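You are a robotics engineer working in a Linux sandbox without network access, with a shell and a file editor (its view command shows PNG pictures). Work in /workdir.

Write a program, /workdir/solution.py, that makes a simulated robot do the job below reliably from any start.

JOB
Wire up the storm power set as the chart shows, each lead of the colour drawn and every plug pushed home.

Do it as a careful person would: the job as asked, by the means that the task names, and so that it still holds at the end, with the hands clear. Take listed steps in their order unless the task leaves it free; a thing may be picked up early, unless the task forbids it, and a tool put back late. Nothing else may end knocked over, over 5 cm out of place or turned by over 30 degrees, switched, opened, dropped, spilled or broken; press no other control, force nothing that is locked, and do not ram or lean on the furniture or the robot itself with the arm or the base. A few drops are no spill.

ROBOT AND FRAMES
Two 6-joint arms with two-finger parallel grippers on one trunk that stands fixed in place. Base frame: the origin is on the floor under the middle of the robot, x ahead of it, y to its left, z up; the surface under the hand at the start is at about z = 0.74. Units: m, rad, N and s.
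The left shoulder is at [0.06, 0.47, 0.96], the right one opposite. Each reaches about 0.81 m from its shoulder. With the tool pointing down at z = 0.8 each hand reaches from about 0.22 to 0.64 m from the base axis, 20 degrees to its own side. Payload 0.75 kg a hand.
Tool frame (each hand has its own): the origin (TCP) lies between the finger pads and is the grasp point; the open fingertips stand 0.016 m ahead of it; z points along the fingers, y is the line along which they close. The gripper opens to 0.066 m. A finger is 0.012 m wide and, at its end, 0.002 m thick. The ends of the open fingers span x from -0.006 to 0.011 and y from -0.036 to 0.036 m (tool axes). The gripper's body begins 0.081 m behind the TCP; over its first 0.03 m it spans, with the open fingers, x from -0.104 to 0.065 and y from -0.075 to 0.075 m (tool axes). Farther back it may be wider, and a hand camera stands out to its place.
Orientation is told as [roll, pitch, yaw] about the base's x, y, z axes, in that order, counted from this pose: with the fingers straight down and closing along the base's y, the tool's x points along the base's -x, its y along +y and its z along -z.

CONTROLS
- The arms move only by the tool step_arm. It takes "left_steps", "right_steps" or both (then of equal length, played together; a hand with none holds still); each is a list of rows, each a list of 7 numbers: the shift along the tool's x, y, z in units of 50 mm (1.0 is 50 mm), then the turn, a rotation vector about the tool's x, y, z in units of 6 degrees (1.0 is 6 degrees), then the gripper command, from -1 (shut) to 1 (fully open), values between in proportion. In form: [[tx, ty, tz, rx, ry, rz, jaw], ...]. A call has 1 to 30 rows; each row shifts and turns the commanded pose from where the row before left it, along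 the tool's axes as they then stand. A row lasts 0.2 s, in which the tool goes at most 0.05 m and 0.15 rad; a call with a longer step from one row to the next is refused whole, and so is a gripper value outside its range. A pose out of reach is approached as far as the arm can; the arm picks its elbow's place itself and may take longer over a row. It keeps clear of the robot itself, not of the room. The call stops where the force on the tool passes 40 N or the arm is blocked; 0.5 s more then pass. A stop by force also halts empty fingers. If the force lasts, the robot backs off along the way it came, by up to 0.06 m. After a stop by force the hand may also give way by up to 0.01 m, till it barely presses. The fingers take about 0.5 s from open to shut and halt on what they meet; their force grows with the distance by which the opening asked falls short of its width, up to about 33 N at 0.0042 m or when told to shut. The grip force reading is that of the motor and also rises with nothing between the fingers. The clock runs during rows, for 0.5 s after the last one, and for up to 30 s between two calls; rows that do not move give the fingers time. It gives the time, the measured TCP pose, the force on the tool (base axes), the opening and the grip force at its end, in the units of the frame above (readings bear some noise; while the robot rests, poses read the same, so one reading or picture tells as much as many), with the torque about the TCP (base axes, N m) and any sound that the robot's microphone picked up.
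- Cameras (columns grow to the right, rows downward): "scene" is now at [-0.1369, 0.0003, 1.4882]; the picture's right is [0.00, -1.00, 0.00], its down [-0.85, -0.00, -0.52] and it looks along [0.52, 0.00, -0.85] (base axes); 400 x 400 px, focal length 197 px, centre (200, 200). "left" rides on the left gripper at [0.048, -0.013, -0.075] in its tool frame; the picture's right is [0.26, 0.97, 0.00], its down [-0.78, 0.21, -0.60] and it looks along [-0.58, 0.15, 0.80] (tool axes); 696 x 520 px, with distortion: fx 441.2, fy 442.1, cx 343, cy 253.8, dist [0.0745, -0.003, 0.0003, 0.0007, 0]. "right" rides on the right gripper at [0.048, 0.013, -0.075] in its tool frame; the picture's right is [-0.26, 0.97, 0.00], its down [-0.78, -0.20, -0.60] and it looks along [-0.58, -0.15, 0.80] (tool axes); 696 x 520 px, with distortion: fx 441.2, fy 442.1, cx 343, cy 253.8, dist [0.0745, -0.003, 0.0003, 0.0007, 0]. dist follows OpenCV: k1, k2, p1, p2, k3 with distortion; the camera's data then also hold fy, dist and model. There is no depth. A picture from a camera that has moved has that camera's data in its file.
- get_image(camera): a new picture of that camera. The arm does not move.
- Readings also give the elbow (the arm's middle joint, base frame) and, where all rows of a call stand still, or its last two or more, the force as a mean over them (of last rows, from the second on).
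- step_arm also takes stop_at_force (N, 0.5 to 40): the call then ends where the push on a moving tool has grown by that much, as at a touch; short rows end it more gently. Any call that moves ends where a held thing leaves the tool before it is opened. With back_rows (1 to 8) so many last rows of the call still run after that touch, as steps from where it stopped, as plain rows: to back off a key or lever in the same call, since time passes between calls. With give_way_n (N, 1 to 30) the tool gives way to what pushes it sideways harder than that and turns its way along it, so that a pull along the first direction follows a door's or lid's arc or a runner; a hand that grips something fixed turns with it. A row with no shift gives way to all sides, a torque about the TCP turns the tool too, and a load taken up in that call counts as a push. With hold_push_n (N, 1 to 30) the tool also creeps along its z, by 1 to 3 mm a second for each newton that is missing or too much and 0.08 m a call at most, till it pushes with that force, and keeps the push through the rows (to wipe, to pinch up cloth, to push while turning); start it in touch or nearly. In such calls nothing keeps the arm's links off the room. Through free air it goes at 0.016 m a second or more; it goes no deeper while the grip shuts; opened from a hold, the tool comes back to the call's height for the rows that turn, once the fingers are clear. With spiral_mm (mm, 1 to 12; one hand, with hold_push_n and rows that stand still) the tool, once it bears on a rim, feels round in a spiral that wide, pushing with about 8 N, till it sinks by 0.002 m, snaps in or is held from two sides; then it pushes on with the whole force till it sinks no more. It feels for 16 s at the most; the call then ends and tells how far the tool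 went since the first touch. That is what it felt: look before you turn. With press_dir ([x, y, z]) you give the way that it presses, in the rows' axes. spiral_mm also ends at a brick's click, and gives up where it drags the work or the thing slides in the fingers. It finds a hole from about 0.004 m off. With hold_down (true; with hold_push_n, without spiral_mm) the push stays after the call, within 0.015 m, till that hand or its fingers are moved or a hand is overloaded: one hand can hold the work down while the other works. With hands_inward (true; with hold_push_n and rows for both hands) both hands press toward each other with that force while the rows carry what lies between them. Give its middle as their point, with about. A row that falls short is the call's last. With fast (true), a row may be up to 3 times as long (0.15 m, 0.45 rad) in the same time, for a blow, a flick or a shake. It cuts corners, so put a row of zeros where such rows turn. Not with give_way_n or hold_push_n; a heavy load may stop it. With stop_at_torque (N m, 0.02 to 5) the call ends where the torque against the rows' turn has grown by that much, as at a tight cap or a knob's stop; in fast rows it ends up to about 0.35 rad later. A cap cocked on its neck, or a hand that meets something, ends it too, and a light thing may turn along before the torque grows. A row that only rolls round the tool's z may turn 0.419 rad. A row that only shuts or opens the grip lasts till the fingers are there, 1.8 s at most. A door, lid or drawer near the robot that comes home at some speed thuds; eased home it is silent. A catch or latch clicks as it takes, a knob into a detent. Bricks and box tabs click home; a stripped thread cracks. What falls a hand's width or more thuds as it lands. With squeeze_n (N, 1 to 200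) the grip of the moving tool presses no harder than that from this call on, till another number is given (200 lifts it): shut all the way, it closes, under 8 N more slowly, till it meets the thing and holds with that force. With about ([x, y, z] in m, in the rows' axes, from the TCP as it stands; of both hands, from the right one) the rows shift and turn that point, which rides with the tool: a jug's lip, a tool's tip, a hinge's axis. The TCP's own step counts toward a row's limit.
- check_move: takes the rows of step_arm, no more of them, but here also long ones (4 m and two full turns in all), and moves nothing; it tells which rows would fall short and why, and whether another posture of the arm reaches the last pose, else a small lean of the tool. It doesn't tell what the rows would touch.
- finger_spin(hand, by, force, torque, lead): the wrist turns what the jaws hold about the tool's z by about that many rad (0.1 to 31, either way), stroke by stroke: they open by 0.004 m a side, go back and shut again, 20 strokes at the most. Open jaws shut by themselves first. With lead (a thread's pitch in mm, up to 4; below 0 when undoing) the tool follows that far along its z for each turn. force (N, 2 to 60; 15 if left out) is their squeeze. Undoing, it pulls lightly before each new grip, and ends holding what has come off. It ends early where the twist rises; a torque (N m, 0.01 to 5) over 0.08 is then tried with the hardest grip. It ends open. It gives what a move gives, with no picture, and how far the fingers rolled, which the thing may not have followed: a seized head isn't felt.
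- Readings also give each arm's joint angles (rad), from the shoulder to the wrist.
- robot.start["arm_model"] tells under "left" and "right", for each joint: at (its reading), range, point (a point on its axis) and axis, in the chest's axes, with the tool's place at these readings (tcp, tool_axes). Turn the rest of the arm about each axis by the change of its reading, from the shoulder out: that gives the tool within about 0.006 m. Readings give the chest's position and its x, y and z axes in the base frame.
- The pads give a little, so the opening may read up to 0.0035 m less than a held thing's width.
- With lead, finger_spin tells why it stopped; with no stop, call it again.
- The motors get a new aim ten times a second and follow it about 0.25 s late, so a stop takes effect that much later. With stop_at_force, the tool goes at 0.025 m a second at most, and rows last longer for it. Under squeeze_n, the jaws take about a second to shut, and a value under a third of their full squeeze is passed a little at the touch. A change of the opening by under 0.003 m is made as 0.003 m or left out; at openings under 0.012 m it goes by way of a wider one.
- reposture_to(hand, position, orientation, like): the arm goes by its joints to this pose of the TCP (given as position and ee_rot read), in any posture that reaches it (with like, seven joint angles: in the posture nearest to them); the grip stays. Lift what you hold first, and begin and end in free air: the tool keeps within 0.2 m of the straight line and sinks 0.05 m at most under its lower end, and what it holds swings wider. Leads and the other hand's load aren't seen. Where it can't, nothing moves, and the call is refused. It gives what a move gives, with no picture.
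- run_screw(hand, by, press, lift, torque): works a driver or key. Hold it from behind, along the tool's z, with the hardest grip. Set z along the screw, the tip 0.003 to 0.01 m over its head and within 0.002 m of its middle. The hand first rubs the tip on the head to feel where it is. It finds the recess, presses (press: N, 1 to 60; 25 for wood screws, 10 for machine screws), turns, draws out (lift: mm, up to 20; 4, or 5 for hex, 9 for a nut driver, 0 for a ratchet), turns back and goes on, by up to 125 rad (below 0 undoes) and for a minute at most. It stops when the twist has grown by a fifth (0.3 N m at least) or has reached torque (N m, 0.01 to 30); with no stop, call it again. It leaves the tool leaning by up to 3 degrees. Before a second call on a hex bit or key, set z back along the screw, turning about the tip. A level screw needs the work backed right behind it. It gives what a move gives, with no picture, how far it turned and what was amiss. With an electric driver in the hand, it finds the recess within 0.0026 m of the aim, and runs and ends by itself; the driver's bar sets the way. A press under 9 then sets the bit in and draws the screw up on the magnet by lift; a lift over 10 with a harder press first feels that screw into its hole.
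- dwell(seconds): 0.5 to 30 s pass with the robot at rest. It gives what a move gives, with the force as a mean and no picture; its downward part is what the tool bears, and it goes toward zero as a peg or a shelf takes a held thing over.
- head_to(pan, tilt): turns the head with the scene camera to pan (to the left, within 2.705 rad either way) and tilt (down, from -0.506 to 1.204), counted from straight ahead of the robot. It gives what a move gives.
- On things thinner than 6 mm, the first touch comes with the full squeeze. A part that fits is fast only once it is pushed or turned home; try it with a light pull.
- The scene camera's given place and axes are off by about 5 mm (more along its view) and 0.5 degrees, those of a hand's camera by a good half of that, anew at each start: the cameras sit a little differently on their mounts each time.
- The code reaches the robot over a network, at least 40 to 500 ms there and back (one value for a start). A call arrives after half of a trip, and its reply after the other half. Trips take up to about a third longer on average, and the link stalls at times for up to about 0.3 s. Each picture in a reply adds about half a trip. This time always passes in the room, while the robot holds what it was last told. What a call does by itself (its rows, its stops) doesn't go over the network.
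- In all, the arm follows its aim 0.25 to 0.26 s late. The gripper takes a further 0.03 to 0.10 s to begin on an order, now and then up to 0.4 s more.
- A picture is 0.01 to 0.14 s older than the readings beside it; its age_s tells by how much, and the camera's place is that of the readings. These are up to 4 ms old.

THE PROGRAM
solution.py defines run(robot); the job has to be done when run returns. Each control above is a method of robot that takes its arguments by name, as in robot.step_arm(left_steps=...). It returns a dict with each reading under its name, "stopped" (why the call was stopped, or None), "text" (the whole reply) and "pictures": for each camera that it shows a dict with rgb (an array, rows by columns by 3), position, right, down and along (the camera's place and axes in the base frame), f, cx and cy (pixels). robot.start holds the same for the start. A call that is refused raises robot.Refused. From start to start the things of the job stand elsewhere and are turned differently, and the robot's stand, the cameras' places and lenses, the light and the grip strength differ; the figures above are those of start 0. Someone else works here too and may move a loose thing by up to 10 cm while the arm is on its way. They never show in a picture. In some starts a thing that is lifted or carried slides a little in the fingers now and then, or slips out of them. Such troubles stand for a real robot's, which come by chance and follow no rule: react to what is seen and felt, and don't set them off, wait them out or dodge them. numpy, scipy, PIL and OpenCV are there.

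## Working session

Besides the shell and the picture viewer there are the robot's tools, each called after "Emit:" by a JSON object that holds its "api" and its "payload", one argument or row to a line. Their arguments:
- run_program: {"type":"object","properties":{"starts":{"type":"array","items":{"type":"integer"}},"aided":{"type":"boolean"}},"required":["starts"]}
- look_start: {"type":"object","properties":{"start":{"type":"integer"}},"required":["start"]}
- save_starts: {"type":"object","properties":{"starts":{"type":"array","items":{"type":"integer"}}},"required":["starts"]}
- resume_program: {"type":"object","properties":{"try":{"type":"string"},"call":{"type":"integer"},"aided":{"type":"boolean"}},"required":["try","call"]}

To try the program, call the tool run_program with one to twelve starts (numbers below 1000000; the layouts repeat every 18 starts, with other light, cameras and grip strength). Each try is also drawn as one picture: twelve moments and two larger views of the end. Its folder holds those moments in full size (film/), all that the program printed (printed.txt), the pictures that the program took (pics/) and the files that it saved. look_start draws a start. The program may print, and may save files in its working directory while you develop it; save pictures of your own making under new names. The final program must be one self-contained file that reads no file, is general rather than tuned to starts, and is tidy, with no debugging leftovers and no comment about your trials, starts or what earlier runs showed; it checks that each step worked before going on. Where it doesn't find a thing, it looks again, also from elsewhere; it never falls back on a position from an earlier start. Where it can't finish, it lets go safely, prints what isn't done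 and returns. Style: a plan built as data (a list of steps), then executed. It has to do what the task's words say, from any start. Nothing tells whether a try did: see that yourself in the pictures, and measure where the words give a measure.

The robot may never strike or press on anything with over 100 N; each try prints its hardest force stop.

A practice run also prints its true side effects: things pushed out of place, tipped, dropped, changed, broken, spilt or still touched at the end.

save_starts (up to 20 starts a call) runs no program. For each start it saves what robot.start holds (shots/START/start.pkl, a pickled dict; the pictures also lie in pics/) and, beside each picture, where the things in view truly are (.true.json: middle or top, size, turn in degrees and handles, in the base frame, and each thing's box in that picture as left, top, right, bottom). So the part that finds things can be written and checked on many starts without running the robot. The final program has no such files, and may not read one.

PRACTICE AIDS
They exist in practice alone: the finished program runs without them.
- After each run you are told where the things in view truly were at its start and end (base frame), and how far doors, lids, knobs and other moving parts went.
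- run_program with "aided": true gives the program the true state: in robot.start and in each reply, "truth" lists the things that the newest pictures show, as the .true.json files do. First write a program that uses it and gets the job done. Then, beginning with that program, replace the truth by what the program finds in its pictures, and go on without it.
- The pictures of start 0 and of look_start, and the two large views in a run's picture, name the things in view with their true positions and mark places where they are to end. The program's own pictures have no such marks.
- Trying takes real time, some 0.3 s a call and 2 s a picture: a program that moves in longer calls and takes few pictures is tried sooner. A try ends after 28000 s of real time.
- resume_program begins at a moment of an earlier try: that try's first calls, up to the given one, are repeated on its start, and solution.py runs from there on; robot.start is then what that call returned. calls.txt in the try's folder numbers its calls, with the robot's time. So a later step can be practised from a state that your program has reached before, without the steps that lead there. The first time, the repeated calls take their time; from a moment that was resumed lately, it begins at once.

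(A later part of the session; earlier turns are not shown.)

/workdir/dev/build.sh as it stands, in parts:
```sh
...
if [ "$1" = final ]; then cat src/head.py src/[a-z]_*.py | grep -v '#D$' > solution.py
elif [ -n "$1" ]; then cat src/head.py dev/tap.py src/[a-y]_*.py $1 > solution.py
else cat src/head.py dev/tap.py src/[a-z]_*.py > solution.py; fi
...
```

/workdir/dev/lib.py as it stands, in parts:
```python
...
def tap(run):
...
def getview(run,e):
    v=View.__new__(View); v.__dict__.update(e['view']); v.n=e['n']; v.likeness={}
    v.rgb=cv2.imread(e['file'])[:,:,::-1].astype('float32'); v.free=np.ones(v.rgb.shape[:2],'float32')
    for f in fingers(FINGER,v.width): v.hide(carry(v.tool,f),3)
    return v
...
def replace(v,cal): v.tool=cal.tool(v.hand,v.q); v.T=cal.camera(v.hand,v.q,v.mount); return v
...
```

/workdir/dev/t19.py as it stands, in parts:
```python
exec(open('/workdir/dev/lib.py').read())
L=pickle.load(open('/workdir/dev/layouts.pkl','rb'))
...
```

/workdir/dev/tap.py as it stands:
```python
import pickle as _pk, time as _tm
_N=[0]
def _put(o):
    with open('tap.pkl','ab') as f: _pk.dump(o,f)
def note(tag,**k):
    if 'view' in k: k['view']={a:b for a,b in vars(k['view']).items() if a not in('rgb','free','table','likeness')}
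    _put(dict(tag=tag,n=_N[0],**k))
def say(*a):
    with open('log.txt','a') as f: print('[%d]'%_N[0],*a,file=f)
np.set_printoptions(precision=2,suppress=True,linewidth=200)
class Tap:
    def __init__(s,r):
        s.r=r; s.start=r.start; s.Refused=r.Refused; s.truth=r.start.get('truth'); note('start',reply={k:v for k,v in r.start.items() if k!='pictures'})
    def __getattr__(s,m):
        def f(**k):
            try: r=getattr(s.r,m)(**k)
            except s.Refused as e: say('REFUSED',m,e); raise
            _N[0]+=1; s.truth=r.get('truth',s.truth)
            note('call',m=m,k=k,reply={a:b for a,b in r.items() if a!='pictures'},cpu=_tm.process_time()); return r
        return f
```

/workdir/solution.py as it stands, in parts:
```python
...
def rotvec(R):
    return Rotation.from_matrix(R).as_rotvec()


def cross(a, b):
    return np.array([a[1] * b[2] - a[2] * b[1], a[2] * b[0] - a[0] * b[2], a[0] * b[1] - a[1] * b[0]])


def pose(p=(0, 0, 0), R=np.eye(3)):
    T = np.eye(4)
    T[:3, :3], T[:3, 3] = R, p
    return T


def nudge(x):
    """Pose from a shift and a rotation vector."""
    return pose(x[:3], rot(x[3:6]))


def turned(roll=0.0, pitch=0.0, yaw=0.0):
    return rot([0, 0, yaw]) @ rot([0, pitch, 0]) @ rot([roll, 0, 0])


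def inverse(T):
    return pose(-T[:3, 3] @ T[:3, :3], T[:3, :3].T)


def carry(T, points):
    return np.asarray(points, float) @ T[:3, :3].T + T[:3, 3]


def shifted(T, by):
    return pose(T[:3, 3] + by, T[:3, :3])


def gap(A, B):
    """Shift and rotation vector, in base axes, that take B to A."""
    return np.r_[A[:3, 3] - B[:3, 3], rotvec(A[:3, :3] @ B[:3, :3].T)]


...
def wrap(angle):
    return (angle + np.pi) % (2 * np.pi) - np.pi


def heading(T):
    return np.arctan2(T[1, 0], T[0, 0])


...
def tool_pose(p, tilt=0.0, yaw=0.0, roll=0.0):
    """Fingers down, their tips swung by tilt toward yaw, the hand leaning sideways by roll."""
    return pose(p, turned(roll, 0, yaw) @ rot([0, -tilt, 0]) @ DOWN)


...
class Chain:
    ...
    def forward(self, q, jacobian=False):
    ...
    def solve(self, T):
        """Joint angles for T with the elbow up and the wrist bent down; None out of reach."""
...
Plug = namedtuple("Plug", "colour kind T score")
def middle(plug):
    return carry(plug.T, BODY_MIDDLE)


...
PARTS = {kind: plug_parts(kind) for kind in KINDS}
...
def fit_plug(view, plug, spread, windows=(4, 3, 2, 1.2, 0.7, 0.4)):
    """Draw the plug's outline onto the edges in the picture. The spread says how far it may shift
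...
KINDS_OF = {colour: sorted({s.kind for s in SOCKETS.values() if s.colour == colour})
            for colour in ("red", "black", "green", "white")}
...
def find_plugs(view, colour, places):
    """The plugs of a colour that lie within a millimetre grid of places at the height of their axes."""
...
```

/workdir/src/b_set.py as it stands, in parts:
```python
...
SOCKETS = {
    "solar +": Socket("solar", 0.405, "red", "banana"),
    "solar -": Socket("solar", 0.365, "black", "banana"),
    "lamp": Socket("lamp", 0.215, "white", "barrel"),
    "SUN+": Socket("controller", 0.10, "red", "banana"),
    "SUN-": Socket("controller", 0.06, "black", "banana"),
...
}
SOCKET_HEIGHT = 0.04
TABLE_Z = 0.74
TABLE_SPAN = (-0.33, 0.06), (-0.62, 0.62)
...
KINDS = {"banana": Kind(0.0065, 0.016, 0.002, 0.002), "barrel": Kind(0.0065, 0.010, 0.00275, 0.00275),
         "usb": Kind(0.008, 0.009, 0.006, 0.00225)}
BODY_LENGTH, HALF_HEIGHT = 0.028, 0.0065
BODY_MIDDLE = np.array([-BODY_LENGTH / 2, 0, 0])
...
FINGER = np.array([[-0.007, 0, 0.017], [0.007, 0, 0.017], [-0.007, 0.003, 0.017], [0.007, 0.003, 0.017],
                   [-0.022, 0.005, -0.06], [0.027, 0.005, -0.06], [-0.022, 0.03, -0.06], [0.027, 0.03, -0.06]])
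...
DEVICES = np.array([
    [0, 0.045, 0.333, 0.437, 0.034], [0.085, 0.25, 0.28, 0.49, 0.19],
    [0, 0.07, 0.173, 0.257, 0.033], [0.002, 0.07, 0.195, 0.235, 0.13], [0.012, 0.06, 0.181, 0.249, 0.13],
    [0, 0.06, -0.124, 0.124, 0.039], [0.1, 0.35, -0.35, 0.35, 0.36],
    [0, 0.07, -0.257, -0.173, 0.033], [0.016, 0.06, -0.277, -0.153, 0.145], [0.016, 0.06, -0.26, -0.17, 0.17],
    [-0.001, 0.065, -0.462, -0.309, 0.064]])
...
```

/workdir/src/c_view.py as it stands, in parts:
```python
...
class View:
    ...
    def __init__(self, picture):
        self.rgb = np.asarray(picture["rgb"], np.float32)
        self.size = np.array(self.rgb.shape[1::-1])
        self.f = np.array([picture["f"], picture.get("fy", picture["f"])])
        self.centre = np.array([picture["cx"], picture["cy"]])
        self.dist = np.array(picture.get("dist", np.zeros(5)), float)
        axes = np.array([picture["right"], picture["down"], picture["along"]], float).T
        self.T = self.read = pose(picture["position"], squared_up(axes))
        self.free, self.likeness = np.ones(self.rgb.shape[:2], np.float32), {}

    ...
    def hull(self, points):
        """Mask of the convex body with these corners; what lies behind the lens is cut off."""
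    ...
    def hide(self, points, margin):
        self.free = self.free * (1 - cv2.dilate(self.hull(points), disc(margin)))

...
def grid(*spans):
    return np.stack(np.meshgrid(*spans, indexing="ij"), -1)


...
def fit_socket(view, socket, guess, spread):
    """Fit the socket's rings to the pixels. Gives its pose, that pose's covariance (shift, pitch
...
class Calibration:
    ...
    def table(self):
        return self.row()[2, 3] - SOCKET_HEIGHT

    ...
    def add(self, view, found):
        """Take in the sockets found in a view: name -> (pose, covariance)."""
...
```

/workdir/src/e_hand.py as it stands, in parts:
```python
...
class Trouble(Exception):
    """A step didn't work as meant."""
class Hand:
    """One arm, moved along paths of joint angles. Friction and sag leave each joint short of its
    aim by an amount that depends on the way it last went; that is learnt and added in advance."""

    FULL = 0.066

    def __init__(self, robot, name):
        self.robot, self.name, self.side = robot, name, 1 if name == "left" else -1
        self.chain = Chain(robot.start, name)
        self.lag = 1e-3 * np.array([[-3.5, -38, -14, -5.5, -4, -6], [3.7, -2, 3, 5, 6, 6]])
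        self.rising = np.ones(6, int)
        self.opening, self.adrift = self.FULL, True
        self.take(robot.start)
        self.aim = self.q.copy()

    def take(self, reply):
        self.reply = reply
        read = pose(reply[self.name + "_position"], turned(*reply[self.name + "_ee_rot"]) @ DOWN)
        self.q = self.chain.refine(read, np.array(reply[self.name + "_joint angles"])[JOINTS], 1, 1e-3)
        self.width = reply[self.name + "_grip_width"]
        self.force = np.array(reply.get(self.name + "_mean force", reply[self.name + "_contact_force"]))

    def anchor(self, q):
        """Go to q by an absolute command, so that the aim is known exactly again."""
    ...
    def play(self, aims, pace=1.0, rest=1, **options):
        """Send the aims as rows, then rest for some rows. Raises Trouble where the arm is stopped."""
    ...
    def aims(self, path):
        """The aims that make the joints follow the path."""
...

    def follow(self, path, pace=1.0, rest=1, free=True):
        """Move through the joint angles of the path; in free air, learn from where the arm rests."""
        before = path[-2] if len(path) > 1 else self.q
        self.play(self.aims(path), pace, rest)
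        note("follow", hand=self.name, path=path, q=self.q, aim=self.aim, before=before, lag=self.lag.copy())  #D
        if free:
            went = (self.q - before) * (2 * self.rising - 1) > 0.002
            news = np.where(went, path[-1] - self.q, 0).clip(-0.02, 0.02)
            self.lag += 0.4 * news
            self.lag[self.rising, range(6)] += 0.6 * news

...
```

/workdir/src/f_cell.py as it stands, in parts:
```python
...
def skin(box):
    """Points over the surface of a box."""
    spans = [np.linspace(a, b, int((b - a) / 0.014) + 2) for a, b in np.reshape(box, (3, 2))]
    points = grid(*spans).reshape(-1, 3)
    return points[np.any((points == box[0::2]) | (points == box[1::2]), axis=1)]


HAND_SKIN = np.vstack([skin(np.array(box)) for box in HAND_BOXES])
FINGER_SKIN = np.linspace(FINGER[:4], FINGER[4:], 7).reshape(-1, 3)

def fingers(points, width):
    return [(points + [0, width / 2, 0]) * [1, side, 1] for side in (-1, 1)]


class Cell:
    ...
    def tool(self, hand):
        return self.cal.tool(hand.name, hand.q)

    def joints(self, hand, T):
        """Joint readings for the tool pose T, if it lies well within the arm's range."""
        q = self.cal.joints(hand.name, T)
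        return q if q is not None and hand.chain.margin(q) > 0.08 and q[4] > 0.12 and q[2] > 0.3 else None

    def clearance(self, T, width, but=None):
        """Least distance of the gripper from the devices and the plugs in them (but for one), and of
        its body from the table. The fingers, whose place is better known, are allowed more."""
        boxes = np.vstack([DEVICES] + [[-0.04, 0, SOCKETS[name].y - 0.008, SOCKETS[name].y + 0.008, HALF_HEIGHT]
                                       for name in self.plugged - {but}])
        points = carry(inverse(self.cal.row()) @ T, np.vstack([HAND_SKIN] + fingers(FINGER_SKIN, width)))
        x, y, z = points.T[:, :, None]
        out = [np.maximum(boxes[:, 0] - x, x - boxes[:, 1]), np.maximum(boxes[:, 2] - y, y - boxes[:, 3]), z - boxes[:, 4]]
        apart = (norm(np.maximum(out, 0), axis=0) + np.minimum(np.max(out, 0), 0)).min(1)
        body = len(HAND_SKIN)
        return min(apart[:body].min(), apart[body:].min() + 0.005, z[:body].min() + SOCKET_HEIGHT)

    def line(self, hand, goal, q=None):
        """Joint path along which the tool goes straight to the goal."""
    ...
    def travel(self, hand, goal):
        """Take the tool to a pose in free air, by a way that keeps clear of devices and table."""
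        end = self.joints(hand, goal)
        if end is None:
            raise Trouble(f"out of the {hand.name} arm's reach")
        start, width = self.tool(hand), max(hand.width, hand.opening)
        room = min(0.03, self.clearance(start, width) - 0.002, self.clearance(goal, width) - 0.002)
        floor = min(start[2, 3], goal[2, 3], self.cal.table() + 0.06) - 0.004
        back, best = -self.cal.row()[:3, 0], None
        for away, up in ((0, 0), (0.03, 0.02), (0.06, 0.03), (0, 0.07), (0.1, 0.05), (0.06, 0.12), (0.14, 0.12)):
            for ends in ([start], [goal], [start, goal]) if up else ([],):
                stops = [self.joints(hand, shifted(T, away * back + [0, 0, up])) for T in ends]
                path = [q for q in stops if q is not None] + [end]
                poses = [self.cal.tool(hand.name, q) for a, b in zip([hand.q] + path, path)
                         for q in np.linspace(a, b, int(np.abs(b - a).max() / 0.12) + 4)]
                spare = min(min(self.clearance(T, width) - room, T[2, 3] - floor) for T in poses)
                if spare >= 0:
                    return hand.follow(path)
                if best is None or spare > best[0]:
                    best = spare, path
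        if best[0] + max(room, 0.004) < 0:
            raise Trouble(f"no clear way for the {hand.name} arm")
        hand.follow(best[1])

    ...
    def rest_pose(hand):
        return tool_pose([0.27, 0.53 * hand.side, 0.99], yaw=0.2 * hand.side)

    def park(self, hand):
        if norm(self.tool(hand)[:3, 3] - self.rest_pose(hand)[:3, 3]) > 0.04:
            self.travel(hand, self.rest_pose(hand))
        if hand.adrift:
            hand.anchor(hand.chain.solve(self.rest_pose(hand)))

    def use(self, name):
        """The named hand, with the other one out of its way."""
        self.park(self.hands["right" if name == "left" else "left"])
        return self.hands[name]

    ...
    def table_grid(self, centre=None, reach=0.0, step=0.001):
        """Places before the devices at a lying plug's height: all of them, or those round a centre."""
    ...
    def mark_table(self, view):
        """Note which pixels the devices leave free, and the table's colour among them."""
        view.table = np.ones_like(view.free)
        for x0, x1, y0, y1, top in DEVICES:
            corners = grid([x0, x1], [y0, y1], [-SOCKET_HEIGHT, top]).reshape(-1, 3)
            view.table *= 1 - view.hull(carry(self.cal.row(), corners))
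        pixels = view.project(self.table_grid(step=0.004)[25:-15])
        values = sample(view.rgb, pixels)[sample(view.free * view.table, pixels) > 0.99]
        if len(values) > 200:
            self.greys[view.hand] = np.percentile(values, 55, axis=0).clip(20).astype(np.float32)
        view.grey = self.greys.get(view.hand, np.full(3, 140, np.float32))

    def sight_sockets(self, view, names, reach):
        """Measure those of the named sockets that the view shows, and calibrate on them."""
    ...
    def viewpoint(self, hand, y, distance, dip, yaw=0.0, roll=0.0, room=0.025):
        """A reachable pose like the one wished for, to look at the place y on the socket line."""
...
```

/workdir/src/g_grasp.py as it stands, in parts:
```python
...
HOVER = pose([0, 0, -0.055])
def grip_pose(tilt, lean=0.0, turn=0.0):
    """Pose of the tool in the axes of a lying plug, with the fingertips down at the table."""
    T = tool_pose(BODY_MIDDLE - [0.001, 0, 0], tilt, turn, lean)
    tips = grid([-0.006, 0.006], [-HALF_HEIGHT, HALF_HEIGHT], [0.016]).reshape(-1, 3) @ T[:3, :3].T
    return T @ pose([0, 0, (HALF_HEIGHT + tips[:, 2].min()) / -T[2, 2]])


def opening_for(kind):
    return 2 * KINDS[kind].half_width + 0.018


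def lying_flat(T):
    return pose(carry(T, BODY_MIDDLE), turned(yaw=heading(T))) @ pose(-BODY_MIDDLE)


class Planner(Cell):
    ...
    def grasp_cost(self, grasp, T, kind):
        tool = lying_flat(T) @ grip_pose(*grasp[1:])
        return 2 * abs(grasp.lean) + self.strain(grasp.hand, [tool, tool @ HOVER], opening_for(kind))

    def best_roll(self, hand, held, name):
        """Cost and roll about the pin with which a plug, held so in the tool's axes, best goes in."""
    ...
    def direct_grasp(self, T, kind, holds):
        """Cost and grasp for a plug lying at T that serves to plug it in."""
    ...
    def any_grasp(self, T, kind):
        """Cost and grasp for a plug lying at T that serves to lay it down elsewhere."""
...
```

```bash
cd /workdir && python3 - <<'E'
def sub(f,a,b):
    s=open(f).read(); assert s.count(a)==1,(f,a,s.count(a)); open(f,'w').write(s.replace(a,b))
sub('src/c_view.py','''        self.size = np.array(self.rgb.shape[1::-1])
''','''        self.soft = cv2.GaussianBlur(self.rgb, (0, 0), 0.8)
        self.size = np.array(self.rgb.shape[1::-1])
''')
sub('dev/tap.py',"('rgb','free','table','likeness')","('rgb','soft','free','table','likeness')")
sub('dev/lib.py',"v.free=np.ones(v.rgb.shape[:2],'float32')","v.free=np.ones(v.rgb.shape[:2],'float32'); v.soft=cv2.GaussianBlur(v.rgb,(0,0),0.8)")
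sub('src/b_set.py','''SOCKET_HEIGHT = 0.04
''','''Lead = namedtuple("Lead", "colour ends")
LEADS = [Lead("white", ("LAMP", "lamp")), Lead("black", ("SUN-", "solar -")), Lead("red", ("BAT+", "battery +")),
         Lead("green", ("FAN", "fan")), Lead("red", ("SUN+", "solar +")), Lead("black", ("BAT-", "battery -"))]
LEAD_SPAN = 0.38
SOCKET_HEIGHT = 0.04
''')
f='src/e_hand.py'
sub(f,'''    FULL = 0.066
''','''    FULL = 0.066
    STIFFNESS = np.array([170, 300, 400, 82, 200, 13])
''')
sub(f,'''        self.opening, self.adrift = self.FULL, True
''','''        self.opening, self.adrift, self.snapped = self.FULL, True, False
        self.grasp = self.held = None
''')
sub(f,'''        self.width = reply[self.name + "_grip_width"]
''','''        self.width = reply[self.name + "_grip_width"]
        self.snapped = self.snapped or "snap" in str(reply.get("heard"))
''')
s=open(f).read()
s=s[:s.index('    def follow(')]+'''    def follow(self, path, pace=1.0, learn=1.0):
        """Move through the joint angles of the path, and learn that share of the miss at its end."""
        before = path[-2] if len(path) > 1 else self.q
        self.play(self.aims(path), pace)
        note("follow", hand=self.name, path=path, q=self.q, aim=self.aim, before=before, lag=self.lag.copy())  #D
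        went = (self.q - before) * (2 * self.rising - 1) > 0.002
        news = learn * np.where(went, path[-1] - self.q, 0).clip(-0.02, 0.02)
        self.lag += 0.4 * news
        self.lag[self.rising, range(6)] += 0.6 * news

    def press(self, q, force, lever):
        """Aim past q by what makes the soft joints exert the force at that lever from the TCP."""
        torques = self.chain.forward(q, True)[1].T @ np.r_[force, cross(lever, force)]
        self.play([q + self.lag[self.rising, range(6)] + torques / self.STIFFNESS], pace=0.2, rest=2)

    def ease(self, q):
        """Aim so that the arm, standing near q, neither pushes nor pulls."""
        self.play([q + self.lag.mean(0)], pace=0.3)

    def grip(self, opening):
        self.opening = opening
        self.play([], rest=2)

    def holds_plug(self):
        return self.opening == 0 and self.width > 0.009


'''
open(f,'w').write(s)
f='src/f_cell.py'
sub(f,'''    def clearance(self, T, width, but=None):
        """Least distance of the gripper from the devices and the plugs in them (but for one), and of
        its body from the table. The fingers, whose place is better known, are allowed more."""
        boxes = np.vstack([DEVICES] + [[-0.04, 0, SOCKETS[name].y - 0.008, SOCKETS[name].y + 0.008, HALF_HEIGHT]
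                                       for name in self.plugged - {but}])
        points = carry(inverse(self.cal.row()) @ T, np.vstack([HAND_SKIN] + fingers(FINGER_SKIN, width)))
''','''    def clearance(self, T, width, but=None, held=None):
        """Least distance of the gripper from the devices and the plugs in them (but for one), and of
        its body from the table. The fingers and a held plug, whose place is better known, are allowed more."""
        boxes = np.vstack([DEVICES] + [plug_box(name) for name in self.plugged - {but}])
        load = [] if held is None else [carry(held.T, PLUG_SKIN)]
        points = carry(inverse(self.cal.row()) @ T, np.vstack([HAND_SKIN] + fingers(FINGER_SKIN, width) + load))
''')
sub(f,'''

def fingers(''','''PLUG_SKIN = skin(np.array([-0.038, 0.016, -0.007, 0.007, -0.007, 0.007]))


def plug_box(name):
    """Box round the plug in a socket, as in DEVICES."""
    return [-0.04, 0, SOCKETS[name].y - 0.008, SOCKETS[name].y + 0.008, HALF_HEIGHT]


def fingers(''')
sub(f,'''        room = min(0.03, self.clearance(start, width) - 0.002, self.clearance(goal, width) - 0.002)
''','''        room = min(0.032, *(self.clearance(T, width, held=hand.held) for T in (start, goal))) - 0.002
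''')
sub(f,'''min(self.clearance(T, width) - room, T[2, 3] - floor)''','''min(self.clearance(T, width, held=hand.held) - room, T[2, 3] - floor)''')
sub(f,'''            view.table *= 1 - view.hull(carry(self.cal.row(), corners))
''','''            view.table *= 1 - view.hull(carry(self.cal.row(), corners))
        for name in self.plugged:
            view.table *= 1 - view.hull(carry(self.cal.socket(name), PLUG_SKIN))
''')
sub(f,'''        if hand.adrift:
            hand.anchor(hand.chain.solve(self.rest_pose(hand)))
''','''        if hand.adrift:
            hand.anchor(hand.chain.solve(self.rest_pose(hand)))

    def shift(self, hand, goal, learn=1.0):
        """Take the tool straight to a pose nearby, gently."""
        hand.follow(self.line(hand, goal), 0.6, learn)
''')
sub('src/g_grasp.py','''    """Pose of the tool in the axes of a lying plug, with the fingertips down at the table."""''','''    """Pose of the tool in the axes of a lying plug, with the fingertips just over the table."""''')
sub('src/g_grasp.py','''(HALF_HEIGHT + tips[:, 2].min())''','''(HALF_HEIGHT - 0.0007 + tips[:, 2].min())''')
E
cat >> src/g_grasp.py <<'E'

    def grasp_for(self, plug, holds):
        """Cost and grasp: a direct one if that is easy enough, else one for laying the plug down anew."""
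        direct = self.direct_grasp(plug.T, plug.kind, holds)
        if direct[0] < 2:
            return direct
        cost, grasp = self.any_grasp(plug.T, plug.kind)
        return min(direct, (cost + 2, grasp), key=lambda option: option[0])


E
cat > src/h_fetch.py <<'E'
# ---------------------------------------------------------------- finding, picking up and laying down

class Fetcher(Planner):
    """Keeps track of the loose plugs and gets them into a hand."""

    def __init__(self, robot):
        super().__init__(robot)
        self.loose, self.traces = [], {lead: [] for lead in LEADS}

    def open_ends(self, lead):
        return [name for name in lead.ends if name not in self.plugged]

    def owner(self, plug):
        """The unfinished lead of the plug's colour whose device, or a known place of which, is nearest."""
        def distance(lead):
            return norm(np.array([self.cal.socket(lead.ends[1])[:3, 3]] + self.traces[lead]) - middle(plug), axis=1).min()

        return min((lead for lead in LEADS if lead.colour == plug.colour and self.open_ends(lead)), key=distance)

    def plugs_of(self, lead):
        own = [plug for plug in self.loose if plug.colour == lead.colour and self.owner(plug) == lead]
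        return sorted(own, key=lambda plug: -plug.score)[:len(self.open_ends(lead))]

    def remember(self, plugs):
        """Add the plugs to the known ones, keeping the better of two sightings of the same."""
        for plug in plugs:
            same = [p for p in self.loose if p.colour == plug.colour and norm(middle(p) - middle(plug)) < 0.02]
            if all(p.score < plug.score for p in same):
                self.forget(plug.colour, middle(plug), 0.02)
                self.loose.append(plug)
            if plug.score > 0.7:
                self.traces[self.owner(plug)].append(middle(plug))

    def forget(self, colour, centre, reach):
        self.loose = [p for p in self.loose if p.colour != colour or norm(middle(p) - centre) > reach]

    def overview(self, hand, y, colours, turn=0.0):
        """Look down on the table near y along the row, and note the plugs of these colours."""
        for x, height in ((-0.27, 0.19), (-0.22, 0.19), (-0.17, 0.17), (-0.2, 0.13)):
            goal = self.cal.row() @ tool_pose([x, y, height - SOCKET_HEIGHT], -0.05, turn)
            if self.joints(hand, goal) is not None and self.clearance(goal, hand.FULL) > 0.02:
                hand.opening = hand.FULL
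                self.travel(self.use(hand.name), goal)
                view = self.look(hand)
                self.sight_sockets(view, set(SOCKETS) - self.plugged, 0.015)
                for colour in colours:
                    found = find_plugs(view, colour, self.table_grid())
                    note("found", colour=colour, plugs=[tuple(p) for p in found])  #D
                    self.remember(found)
                return

    def survey(self, name):
        hand = self.hands[name]
        for y in (-0.06, 0.11, 0.28, 0.45):
            self.overview(hand, y * hand.side, KINDS_OF)

    def search(self, lead):
        """Look for a loose plug of the lead, from near its last known place outward."""
        last = carry(inverse(self.cal.row()), (self.traces[lead] or [self.cal.socket(lead.ends[1])[:3, 3]])[-1])[1]
        for turn in (0, 0.7, -0.7):
            for away in (0, 0.15, -0.15, 0.3, -0.3):
                y = np.clip(last + away, -0.5, 0.5)
                self.overview(self.hands["left" if carry(self.cal.row(), [0, y, 0])[1] > 0 else "right"], y, [lead.colour], turn)
                say("search", lead, turn, away, len(self.plugs_of(lead)))  #D
                if any(plug.score > (0.62 if turn == 0 else 0.55) for plug in self.plugs_of(lead)):
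                    return
        raise Trouble(f"no loose {lead.colour} plug in sight")

    def socket_for(self, lead, kind, wish):
        """The lead's open socket that takes this kind of plug; the wished one if that does."""
        names = [name for name in self.open_ends(lead) if SOCKETS[name].kind == kind]
        return names[0] if names and wish not in names else wish

    def choose(self, lead):
        """The lead's plug to go on with and its socket, so that both plugs are easy to grasp."""
        if not self.plugs_of(lead):
            self.search(lead)
        plugs, names = self.plugs_of(lead), self.open_ends(lead)
        if len(plugs) == 2 and plugs[0].score > plugs[1].score + 0.15:
            plugs = plugs[:1]
        plugs.sort(key=lambda plug: -carry(inverse(self.cal.row()), middle(plug))[0])
        if len(names) == 1 or len(KINDS_OF[lead.colour]) > 1:
            return plugs[0], self.socket_for(lead, plugs[0].kind, names[0])
        holds = {name: self.holds(name) for name in names}
        return plugs[0], min((names, names[::-1]), key=lambda order: sum(
            min(self.grasp_for(plug, holds[name])[0], 9) for plug, name in zip(plugs, order)))[0]

    def close_in(self, lead, plug, name, felt):
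        """Bring a hand over the plug and measure it from there. Gives the grasp, the plug and its socket."""
        grasp = None
        for _ in range(5):
            plug = plug._replace(kind=SOCKETS[name].kind)
            if grasp is None or self.grasp_cost(grasp, plug.T, plug.kind) == np.inf:
                grasp = self.grasp_for(plug, self.holds(name))[1]
            if grasp is None:
                raise Trouble(f"the {plug.colour} plug lies out of reach")
            hand = self.use(grasp.hand.name)
            hand.opening = hand.FULL
            self.travel(hand, lying_flat(plug.T) @ grip_pose(*grasp[1:]) @ HOVER)
            found = find_plugs(self.look(hand), plug.colour, self.table_grid(middle(plug), 0.08))
            note("found", colour=plug.colour, plugs=[tuple(p) for p in found], wanted=tuple(plug))  #D
            self.forget(plug.colour, middle(plug), 0.04)
            self.remember(found)
            found = [p for p in found if self.owner(p) == lead]
            if not found:
                raise Trouble(f"the {plug.colour} plug isn't where it was")
            seen = min(found, key=lambda p: norm(middle(p) - middle(plug)) - 0.1 * p.score)
            moved, turn = norm(middle(seen) - middle(plug)), abs(wrap(heading(seen.T) - heading(plug.T)))
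            socket = name if felt and moved < 0.03 else self.socket_for(lead, seen.kind, name)
            say("near", hand.name, grasp[1:], seen.kind, "%.2f moved %.0f turn %.2f" % (seen.score, moved * 1e3, turn), carry(inverse(self.cal.row()), middle(seen)) * 1e3, np.degrees(heading(seen.T)).round())  #D
            if socket != name or moved > 0.015 or turn > 0.25:
                grasp = None
            elif self.grasp_cost(grasp, seen.T, plug.kind) < np.inf:
                return grasp, seen._replace(kind=plug.kind), name
            plug, name = seen, socket
        raise Trouble(f"the {plug.colour} plug doesn't keep its place")

    def on_table(self, T):
        """The pose of a plug that lies flat at the place of T."""
        return shifted(lying_flat(T), [0, 0, self.cal.table() + HALF_HEIGHT - carry(T, BODY_MIDDLE)[2]])

    def lower(self, hand, goal):
        """Come down on a pose at the table along the fingers; the first stages teach the joints' lag."""
        for back, learn in ((0.03, 1.0), (0.012, 0.7), (0, 0)):
            self.shift(hand, goal @ pose([0, 0, -back]), learn)

    def pick(self, grasp, plug):
        """Grip the lying plug and lift it. Its width in the fingers tells its kind."""
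        hand = grasp.hand
        hand.opening = opening_for(plug.kind)
        goal = self.on_table(plug.T) @ grip_pose(*grasp[1:])
        self.lower(hand, goal)
        say("down", gap(self.tool(hand), goal) * 1e3, hand.force)  #D
        hand.grip(0)
        kinds = [kind for kind in KINDS_OF[plug.colour] if -0.0027 < hand.width - 2 * KINDS[kind].half_width < 0.0003]
        say("width %.1f" % (hand.width * 1e3), kinds)  #D
        if not kinds:
            raise Trouble(f"the fingers didn't close on the {plug.colour} plug")
        self.forget(plug.colour, middle(plug), 0.015)
        hand.grasp = grasp._replace(turn=np.pi * round(grasp.turn / np.pi))
        hand.held = plug._replace(kind=kinds[0], T=inverse(grip_pose(grasp.tilt, 0, hand.grasp.turn)))
        self.shift(hand, goal @ HOVER)
        self.check_grip(hand)

    @staticmethod
    def check_grip(hand):
        if not hand.holds_plug():
            raise Trouble(f"the {hand.held.colour} plug slipped out of the fingers")

    def places_for(self, hand, lead):
        """Free places on the table for the held plug, with their costs, the best first."""
        row, now = self.cal.row(), self.tool(hand) @ hand.held.T
        others = np.reshape([middle(plug) for plug in self.loose], (-1, 3))
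        ties = [self.cal.socket(name)[:3, 3] for name in lead.ends if name in self.plugged]
        options = []
        for x, y in grid([-0.11, -0.15, -0.19], np.arange(-0.44, 0.45, 0.04)).reshape(-1, 2):
            point = carry(row, [x, y, HALF_HEIGHT - SOCKET_HEIGHT])
            if all(norm(point - tie) < LEAD_SPAN for tie in ties):
                crowded = 60 * max(0.065 - norm(others - point, axis=1).min(initial=1), 0)
                for yaw in np.arange(-4, 5) * 0.4:
                    cost = crowded + 3 * norm(point - now[:3, 3]) + 0.15 * abs(wrap(yaw - heading(now))) + 0.1 * abs(yaw)
                    options.append((cost, pose(point, turned(yaw=yaw)) @ pose(-BODY_MIDDLE)))
        return sorted(options, key=lambda option: option[0])

    def lay_down(self, hand, lead, name=None):
        """Lay the held plug on the table: if a socket is named, so that it can be taken for that one."""
        kind, holds, best = hand.held.kind, self.holds(name)[:4] if name else None, (np.inf, None, None)
        for cost, T in self.places_for(hand, lead):
            for lean in (0, 0.2, -0.2):
                if cost + 2 * abs(lean) < best[0]:
                    grasp = hand.grasp._replace(lean=lean)
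                    total = cost + self.grasp_cost(grasp, T, kind)
                    if name and total < best[0]:
                        total += 2 * (self.direct_grasp(T, kind, holds)[0] - holds[0][0]) if holds else np.inf
                    best = min(best, (total, T, grasp), key=lambda option: option[0])
        _, T, grasp = best
        if T is None:
            raise Trouble(f"no place to lay the {lead.colour} plug down")
        say("lay down", "%.2f" % best[0], carry(inverse(self.cal.row()) @ T, BODY_MIDDLE) * 1e3, np.degrees(heading(T)).round(), grasp[1:])  #D
        goal, plug = T @ grip_pose(*grasp[1:]), hand.held._replace(T=T, score=0.8)
        self.travel(hand, goal @ HOVER)
        self.check_grip(hand)
        self.lower(hand, shifted(goal, [0, 0, 0.001]))
        self.let_go(hand)
        self.traces[lead].append(middle(plug))
        self.remember([plug])
        return plug

    def let_go(self, hand):
        """Open a little and draw the fingers back."""
        hand.grasp = hand.held = None
        hand.grip(max(hand.opening, hand.width + 0.013))
        self.shift(hand, self.tool(hand) @ HOVER)


E
cat > src/i_insert.py <<'E'
# ---------------------------------------------------------------- plugging in

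HELD = [0.003, 0.003, 0.003, 0.02, 0.08, 0.02]


def tip_of(plug):
    return carry(plug.T, [KINDS[plug.kind].pin_length, 0, 0])


def fit_near(view, plug, starts, spread):
    """The best fit of a plug that is off the table, from several starting shifts."""
    steps, windows = (any_steps, (2, 1.5, 1, 0.7, 0.4)) if plug.colour == "white" else (colour_steps, (3, 2, 1.2, 0.7, 0.4))
    fits = [fit_plug(view, plug._replace(T=plug.T @ nudge(start)), spread, windows, steps) for start in starts]
    return max(fits, key=lambda fit: fit.score)


class Wirer(Fetcher):
    """Puts held plugs into their sockets."""

    def see_held(self, hand):
        """Measure how the plug sits in the fingers. Gives the picture, with the plug and fingers masked."""
        view = self.look(hand)
        view.free[:] = 1
        guess = hand.held._replace(T=view.tool @ hand.held.T)
        fit = fit_near(view, guess, grid([-0.002, 0.002], [0], [-0.002, 0, 0.002], [0], [0], [0]).reshape(-1, 6), HELD)
        if fit.score < 0.65:
            starts = grid([-0.007, 0, 0.007], [0], [-0.004, 0, 0.004], [0], [-0.2, 0, 0.2], [0]).reshape(-1, 6)
            fit = max(fit, fit_near(view, guess, starts, HELD), key=lambda fit: fit.score)
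        d = inverse(guess.T) @ fit.T  #D
        say("  held %.2f" % fit.score, (carry(d, [KINDS[fit.kind].pin_length, 0, 0]) - [KINDS[fit.kind].pin_length, 0, 0]) * 1e3, np.degrees(rotvec(d[:3, :3])), "w %.1f" % (hand.width * 1e3))  #D
        note("held", held=tuple(fit._replace(T=inverse(view.tool) @ fit.T)), guess=tuple(hand.held))  #D
        if fit.score > 0.45:
            fit = fit._replace(T=inverse(view.tool) @ fit.T)
            along = fit.T[:3, 0] * [1, 0, 1] / norm(fit.T[[0, 2], 0])
            across = np.array([0, np.sign(fit.T[1, 1]), 0])
            R = np.column_stack([along, across, cross(along, across)])
            hand.held = fit._replace(T=pose(tip_of(fit) - KINDS[fit.kind].pin_length * along, R))
        for finger in fingers(FINGER, hand.width):
            view.hide(carry(view.tool, finger + [0, hand.held.T[1, 3], 0]), 3)
        for part in PARTS[hand.held[:2]]:
            view.hide(carry(view.tool @ hand.held.T, part), 4)
        return view

    def see_socket(self, view, name, guess):
        """The socket's pose, with its place as this picture shows it, where it does."""
        fit = fit_socket(view, SOCKETS[name], guess, [0.003] * 3 + [0.01] * 2)
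        if fit: say("  socket %.2f" % fit[2], gap(fit[0], guess)[:3] * 1e3, np.sqrt(np.diag(fit[1])[:3]) * 1e3)  #D
        return pose(fit[0][:3, 3], guess[:3, :3]) if fit and fit[2] > 0.8 else guess

    def tool_at(self, hand, socket, depth):
        """Tool pose at which the held plug's tip is that deep in the socket."""
        return socket @ pose([depth - KINDS[hand.held.kind].pin_length, 0, 0]) @ inverse(hand.held.T)

    def tip_in(self, hand, socket):
        return carry(inverse(socket) @ self.tool(hand), tip_of(hand.held))

    def line_up(self, hand, name, roll):
        """Bring the tip before the hole in steps that all go forward, since a joint that turns back
        stops less exactly. Gives the socket's pose, rolled as the plug is."""
        socket = self.cal.socket(name)
        for depth, learn, look in ((-0.045, 1.0, False), (-0.03, 0.8, True), (-0.015, 0.6, True), (-0.006, 0.4, False)):
            self.shift(hand, self.tool_at(hand, socket @ pose(R=turned(roll)), depth), learn)
            self.check_grip(hand)
            if look:
                socket = self.see_socket(self.see_held(hand), name, socket)
            say("  at", depth * 1e3, self.tip_in(hand, socket) * 1e3, hand.force)  #D
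        note("lined", name=name, socket=socket, held=tuple(hand.held), roll=roll)  #D
        return socket @ pose(R=turned(roll))

    def push_home(self, hand, socket):
        """Enter the hole and push along it, ever harder, until the plug snaps in."""
        length, hand.snapped = KINDS[hand.held.kind].pin_length, False
        self.shift(hand, self.tool_at(hand, socket, length / 2), 0)
        say("  enter", self.tip_in(hand, socket) * 1e3, hand.force, hand.snapped)  #D
        q = self.cal.joints(hand.name, self.tool_at(hand, socket, length - 0.003))
        for force in (8, 15, 21, 27):
            if hand.snapped or force > 8 and self.tip_in(hand, socket)[0] < 0.0025:
                break
            hand.press(q, force * socket[:3, 0], self.tool(hand)[:3, :3] @ tip_of(hand.held))
            say("  push", force, self.tip_in(hand, socket) * 1e3, np.degrees(rotvec((inverse(socket) @ self.tool(hand) @ hand.held.T)[:3, :3])), hand.force, hand.snapped)  #D
        self.look(hand); note("pushed", socket=socket, held=tuple(hand.held), snapped=hand.snapped)  #D
        return hand.snapped

    def insert(self, hand, name, roll):
        self.travel(hand, shifted(self.tool_at(hand, self.cal.socket(name) @ pose(R=turned(roll)), -0.062), [0, 0, 0.012]))
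        for _ in range(4):
            socket = self.line_up(hand, name, roll)
            if self.push_home(hand, socket):
                hand.ease(self.cal.joints(hand.name, self.tool_at(hand, socket, KINDS[hand.held.kind].pin_length)))
                say("  eased", self.tip_in(hand, socket) * 1e3, hand.force)  #D
                self.plugged.add(name)
                self.let_go(hand)
                say("  seated", self.seated(self.look(hand), name)); note("after", name=name)  #D
                return
            self.shift(hand, self.tool_at(hand, socket, -0.06))
        raise Trouble(f"the plug doesn't go into {name}")

    def seated(self, view, name):
        plug = Plug(SOCKETS[name].colour, SOCKETS[name].kind, self.cal.socket(name), 0)
        fit = fit_near(view, plug, [np.zeros(6)], [0.003, 0.002, 0.002, 0.3, 0.05, 0.05])
        return "%.2f" % fit.score, (inverse(plug.T) @ fit.T)[:3, 3] * 1e3

    def plug_in(self, lead):
        """Put one more plug of the lead into its socket, if need be by way of a better place on the table."""
        plug, name = self.choose(lead)
        for felt in (False, True, True):
            say("=====", name)  #D
            grasp, plug, name = self.close_in(lead, plug, name, felt)
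            hand = grasp.hand
            self.pick(grasp, plug)
            name = self.socket_for(lead, hand.held.kind, name)
            if hand.grasp.turn == 0 and grasp.tilt > 0.15 and hand.held.kind == SOCKETS[name].kind:
                self.see_held(hand)
                cost, roll = self.best_roll(hand, hand.held.T, name)
                say("  for", name, "cost %.2f roll %.2f" % (cost, roll))  #D
                if cost < 2:
                    return self.insert(hand, name, roll)
            plug = self.lay_down(hand, lead, name)
        raise Trouble(f"no grasp of the {lead.colour} plug serves for {name}")

    def recover(self, hand, lead):
        """After a mishap: get the hand into free air, with a plug that it holds laid on the table."""
        if hand.held is not None:
            self.traces[lead].append(carry(self.tool(hand), middle(hand.held)))
        if hand.held is not None and hand.holds_plug():
            self.shift(hand, shifted(self.tool(hand), -0.03 * self.cal.row()[:3, 0]))
            if hand.adrift:
                hand.anchor(hand.q + hand.lag.mean(0))
            self.lay_down(hand, lead)
        elif hand.opening < hand.FULL:
            self.let_go(hand)
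        if hand.adrift:
            self.park(hand)

    def connect(self, lead):
        for _ in range(8):
            try:
                while self.open_ends(lead):
                    self.plug_in(lead)
                return
            except Trouble as trouble:
                say("TROUBLE", trouble)  #D
                for hand in self.hands.values():
                    self.recover(hand, lead)
        raise Trouble("gave up")

    def inspect(self, name):
        hand = self.use(name)
        hand.opening = hand.FULL
        for y in (0.385, 0.215, 0.06):
            goal = self.viewpoint(hand, y * hand.side, 0.19, 0.9)
            if goal is not None:
                self.travel(hand, goal)
                view = self.look(hand)
                note("inspect")  #D
                for name in SOCKETS:  #D
                    if abs(SOCKETS[name].y - y * hand.side) < 0.05: say("inspect", name, self.seated(view, name))  #D


E
cat > src/z_plan.py <<'E'
# ---------------------------------------------------------------- the plan

PLAN = [("find_devices",), ("calibrate", "left"), ("survey", "left"), ("calibrate", "right"), ("survey", "right"),
        *[("connect", lead) for lead in LEADS], ("inspect", "right"), ("inspect", "left"), ("use", "right")]


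def run(robot):
    robot = Tap(robot)  #D
    wirer = Wirer(robot)
    for action, *arguments in PLAN:
        say("#####", action, arguments, wirer.hands["left"].reply["clock"], wirer.hands["right"].reply["clock"])  #D
        try:
            getattr(wirer, action)(*arguments)
        except Trouble as trouble:
            say("FAILED", trouble)  #D
            print(f"{action}: {trouble}")
    print("missing:", set(SOCKETS) - wirer.plugged)
E
sed -e 's/for lead in LEADS\], ("inspect", "right"), ("inspect", "left"),/for lead in LEADS[:2]],/' src/z_plan.py > dev/e5.py; dev/build.sh dev/e5.py; python3 -m pyflakes solution.py 2>/dev/null | head
```

```text
1433 solution.py
```

Emit:
{"api": "run_program", "payload": {
  "starts": [1,8,12,16],
  "aided": true
}}

```text
start 1: the program ran to its end; ended at 290 s after 148 calls; force stops 0; side effects: none; picture: runs/020_start1/film.png
truly, at the start (base frame, m): red lead middle [0.257, 0.387, 0.742]; red plug middle [0.326, 0.264, 0.746], turned -161.0 degrees; red plug middle [0.28, 0.249, 0.746], turned -161.0 degrees; green lead middle [0.297, -0.097, 0.742]; green plug middle [0.336, 0.014, 0.746], turned -7.0 degrees; black lead middle [0.393, 0.376, 0.742]; black plug middle [0.419, 0.238, 0.746], turned -179.0 degrees; black plug middle [0.371, 0.237, 0.746], turned -179.0 degrees; red lead middle [0.398, -0.321, 0.742]; red plug middle [0.391, -0.182, 0.746], turned -7.0 degrees; red plug middle [0.438, -0.187, 0.746], turned -7.0 degrees; white lead middle [0.454, 0.128, 0.742]; white plug middle [0.444, 0.009, 0.746], turned 158.0 degrees; white plug middle [0.399, 0.027, 0.746], turned 158.0 degrees; black lead middle [0.239, -0.284, 0.742]; wiring chart middle [0.724, -0.111, 0.918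], turned -75.0 degrees
truly, at the end (base frame, m): red lead middle [0.258, 0.377, 0.742]; green lead middle [0.297, -0.097, 0.742]; black lead middle [0.348, 0.193, 0.754]; black plug middle [0.431, 0.234, 0.746], turned -143.0 degrees; black plug middle [0.484, 0.06, 0.78], turned -90.0 degrees; red lead middle [0.398, -0.321, 0.742]; white lead middle [0.442, 0.158, 0.76]; white plug middle [0.48, 0.215, 0.781], turned -90.0 degrees; white plug middle [0.48, 0.02, 0.78], turned 90.0 degrees; black lead middle [0.239, -0.284, 0.742]
connect: gave up
missing: {'BAT+', 'BAT-', 'SUN+', 'FAN', 'fan', 'battery -', 'battery +', 'solar -', 'solar +'}

start 8: the program crashed; ended at 203 s after 118 calls; force stops 0; side effects: none; picture: runs/020_start8/film.png
truly, at the start (base frame, m): red lead middle [0.363, 0.342, 0.742]; red plug middle [0.322, 0.208, 0.746], turned 153.0 degrees; red plug middle [0.279, 0.229, 0.746], turned 153.0 degrees; green lead middle [0.316, 0.024, 0.742]; green plug middle [0.329, 0.141, 0.746], turned 5.0 degrees; black lead middle [0.446, 0.295, 0.742]; black plug middle [0.433, 0.155, 0.746], turned 157.0 degrees; black plug middle [0.388, 0.173, 0.746], turned 157.0 degrees; red lead middle [0.336, -0.36, 0.743]; red plug middle [0.397, -0.231, 0.746], turned -32.0 degrees; red plug middle [0.433, -0.263, 0.746], turned -31.0 degrees; white lead middle [0.407, 0.031, 0.742]; white plug middle [0.438, -0.082, 0.746], turned -176.0 degrees; white plug middle [0.39, -0.085, 0.746], turned -177.0 degrees; black lead middle [0.289, -0.42, 0.743]; black plug middle [0.281, -0.283, 0.746], turned -6.0 degrees
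truly, at the end (base frame, m): red lead middle [0.359, 0.344, 0.742]; red plug middle [0.319, 0.209, 0.746], turned 152.0 degrees; green lead middle [0.316, 0.024, 0.742]; green plug middle [0.329, 0.141, 0.746], turned 4.0 degrees; black lead middle [0.428, 0.347, 0.742]; black plug middle [0.34, 0.219, 0.746], turned 147.0 degrees; red lead middle [0.336, -0.36, 0.743]; red plug middle [0.397, -0.231, 0.746], turned -32.0 degrees; red plug middle [0.433, -0.263, 0.746], turned -31.0 degrees; white lead middle [0.393, 0.116, 0.758]; white plug middle [0.479, 0.166, 0.78], turned -93.0 degrees; white plug middle [0.478, -0.023, 0.78], turned -111.0 degrees; black lead middle [0.289, -0.42, 0.743]; black plug middle [0.281, -0.283, 0.746], turned -6.0 degrees; black plug middle [0.329, -0.283, 0.747], turned -9.0 degrees
Traceback (most recent call last):
  File "solution.py", line 1396, in connect
    self.plug_in(lead)
    ~~~~~~~~~~~~^^^^^^
  File "solution.py", line 1365, in plug_in
    grasp, plug, name = self.close_in(lead, plug, name, felt)
                        ~~~~~~~~~~~~~^^^^^^^^^^^^^^^^^^^^^^^^
  File "solution.py", line 1161, in close_in
    self.travel(hand, lying_flat(plug.T) @ grip_pose(*grasp[1:]) @ HOVER)
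    ~~~~~~~~~~~^^^^^^^^^^^^^^^^^^^^^^^^^^^^^^^^^^^^^^^^^^^^^^^^^^^^^^^^^^
  File "solution.py", line 841, in travel
    return hand.follow(path)
           ~~~~~~~~~~~^^^^^^
  File "solution.py", line 737, in follow
    self.play(self.aims(path), pace)
    ~~~~~~~~~^^^^^^^^^^^^^^^^^^^^^^^
  File "solution.py", line 721, in play
    raise Trouble(f"the {self.name} arm stopped: {self.reply['stopped'] or 'out of reach'}")
<run_path>.Trouble: the left arm stopped: out of reach

During handling of the above exception, another exception occurred:

Traceback (most recent call last):
  File "solution.py", line 1429, in run
    getattr(wirer, action)(*arguments)
    ~~~~~~~~~~~~~~~~~~~~~~^^^^^^^^^^^^
  File "solution.py", line 1401, in connect
    self.recover(hand, lead)
    ~~~~~~~~~~~~^^^^^^^^^^^^
  File "solution.py", line 1388, in recover
    self.let_go(hand)
    ~~~~~~~~~~~^^^^^^
  File "solution.py", line 1254, in let_go
    hand.grip(max(hand.opening, hand.width + 0.013))
    ~~~~~~~~~^^^^^^^^^^^^^^^^^^^^^^^^^^^^^^^^^^^^^^^
  File "solution.py", line 755, in grip
    self.play([], rest=2)
    ~~~~~~~~~^^^^^^^^^^^^
  File "solution.py", line 717, in play
    self.take(self.robot.step_arm(**{self.name + "_steps": rows[first:first + 30]}, **options))
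              ~~~~~~~~~~~~~~~~~~~^^^^^^^^^^^^^^^^^^^^^^^^^^^^^^^^^^^^^^^^^^^^^^^^^^^^^^^^^^^^^
  File "solution.py", line 25, in f
    try: r=getattr(s.r,m)(**k)
           ~~~~~~~~~~~~~~^^^^^
Refused: 1.0272727272727273 is not a number from -1 to 1

start 12: the program ran to its end; ended at 473 s after 195 calls; force stops 0; side effects: none; picture: runs/020_start12/film.png
truly, at the start (base frame, m): red lead middle [0.288, 0.216, 0.742]; red plug middle [0.343, 0.087, 0.746], turned -167.0 degrees; green lead middle [0.365, -0.155, 0.742]; green plug middle [0.358, -0.038, 0.746], turned 15.0 degrees; black lead middle [0.367, 0.248, 0.742]; black plug middle [0.461, 0.144, 0.746], turned -147.0 degrees; black plug middle [0.421, 0.118, 0.746], turned -148.0 degrees; red lead middle [0.435, -0.474, 0.742]; red plug middle [0.409, -0.336, 0.746], turned 1.0 degrees; red plug middle [0.457, -0.335, 0.746], turned 1.0 degrees; white lead middle [0.436, -0.106, 0.742]; white plug middle [0.482, -0.214, 0.746], turned -169.0 degrees; white plug middle [0.435, -0.223, 0.746], turned -169.0 degrees; black lead middle [0.306, -0.394, 0.742]; black plug middle [0.291, -0.255, 0.746], turned -4.0 degrees; black plug middle [0.339, -0.258, 0.746], turned -4.0 degrees
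truly, at the end (base frame, m): red lead middle [0.288, 0.216, 0.742]; red plug middle [0.343, 0.087, 0.746], turned -167.0 degrees; green lead middle [0.365, -0.155, 0.742]; black lead middle [0.367, 0.248, 0.742]; black plug middle [0.461, 0.144, 0.746], turned -147.0 degrees; black plug middle [0.421, 0.118, 0.746], turned -148.0 degrees; red lead middle [0.435, -0.474, 0.742]; red plug middle [0.409, -0.336, 0.746], turned 1.0 degrees; red plug middle [0.457, -0.335, 0.746], turned 1.0 degrees; white lead middle [0.415, -0.029, 0.751]; white plug middle [0.53, -0.08, 0.78], turned -90.0 degrees; black lead middle [0.306, -0.394, 0.742]
connect: gave up
connect: gave up
missing: {'BAT+', 'solar -', 'SUN-', 'battery -', 'FAN', 'BAT-', 'lamp', 'SUN+', 'solar +', 'fan', 'battery +'}

start 16: the program crashed; ended at 372 s after 234 calls; force stops 0; side effects: none; picture: runs/020_start16/film.png
truly, at the start (base frame, m): red lead middle [0.267, 0.188, 0.74]; red plug middle [0.35, 0.075, 0.746], turned -153.0 degrees; green lead middle [0.344, -0.21, 0.742]; green plug middle [0.321, -0.095, 0.746], turned 0.0 degrees; green plug middle [0.369, -0.095, 0.746], turned 0.0 degrees; black lead middle [0.497, 0.237, 0.742]; black plug middle [0.512, 0.095, 0.746], turned 165.0 degrees; black plug middle [0.466, 0.107, 0.746], turned 165.0 degrees; red lead middle [0.519, -0.378, 0.742]; red plug middle [0.479, -0.252, 0.746], turned 22.0 degrees; red plug middle [0.524, -0.234, 0.746], turned 22.0 degrees; white lead middle [0.482, 0.001, 0.742]; white plug middle [0.479, -0.116, 0.746], turned 166.0 degrees; white plug middle [0.432, -0.105, 0.746], turned 166.0 degrees; black lead middle [0.317, -0.458, 0.742]; black plug middle [0.314, -0.318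, 0.746], turned -9.0 degrees
truly, at the end (base frame, m): red lead middle [0.267, 0.188, 0.74]; green lead middle [0.344, -0.21, 0.742]; green plug middle [0.369, -0.095, 0.746], turned 0.0 degrees; black lead middle [0.497, 0.237, 0.742]; black plug middle [0.512, 0.095, 0.746], turned 165.0 degrees; red lead middle [0.519, -0.378, 0.742]; red plug middle [0.479, -0.252, 0.746], turned 22.0 degrees; white lead middle [0.513, 0.038, 0.758]; white plug middle [0.531, 0.115, 0.78], turned -90.0 degrees; white plug middle [0.437, -0.099, 0.748], turned 169.0 degrees; black lead middle [0.317, -0.458, 0.742]; wiring chart middle [0.781, -0.226, 0.918], turned -97.0 degrees
Traceback (most recent call last):
  File "solution.py", line 1396, in connect
    self.plug_in(lead)
    ~~~~~~~~~~~~^^^^^^
  File "solution.py", line 1376, in plug_in
    raise Trouble(f"no grasp of the {lead.colour} plug serves for {name}")
<run_path>.Trouble: no grasp of the white plug serves for LAMP

During handling of the above exception, another exception occurred:

Traceback (most recent call last):
  File "solution.py", line 1429, in run
    getattr(wirer, action)(*arguments)
    ~~~~~~~~~~~~~~~~~~~~~~^^^^^^^^^^^^
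  File "solution.py", line 1401, in connect
    self.recover(hand, lead)
    ~~~~~~~~~~~~^^^^^^^^^^^^
  File "solution.py", line 1388, in recover
    self.let_go(hand)
    ~~~~~~~~~~~^^^^^^
  File "solution.py", line 1254, in let_go
    hand.grip(max(hand.opening, hand.width + 0.013))
    ~~~~~~~~~^^^^^^^^^^^^^^^^^^^^^^^^^^^^^^^^^^^^^^^
  File "solution.py", line 755, in grip
    self.play([], rest=2)
    ~~~~~~~~~^^^^^^^^^^^^
  File "solution.py", line 717, in play
    self.take(self.robot.step_arm(**{self.name + "_steps": rows[first:first + 30]}, **options))
              ~~~~~~~~~~~~~~~~~~~^^^^^^^^^^^^^^^^^^^^^^^^^^^^^^^^^^^^^^^^^^^^^^^^^^^^^^^^^^^^^
  File "solution.py", line 25, in f
    try: r=getattr(s.r,m)(**k)
           ~~~~~~~~~~~~~~^^^^^
Refused: 1.3272727272727272 is not a number from -1 to 1
```

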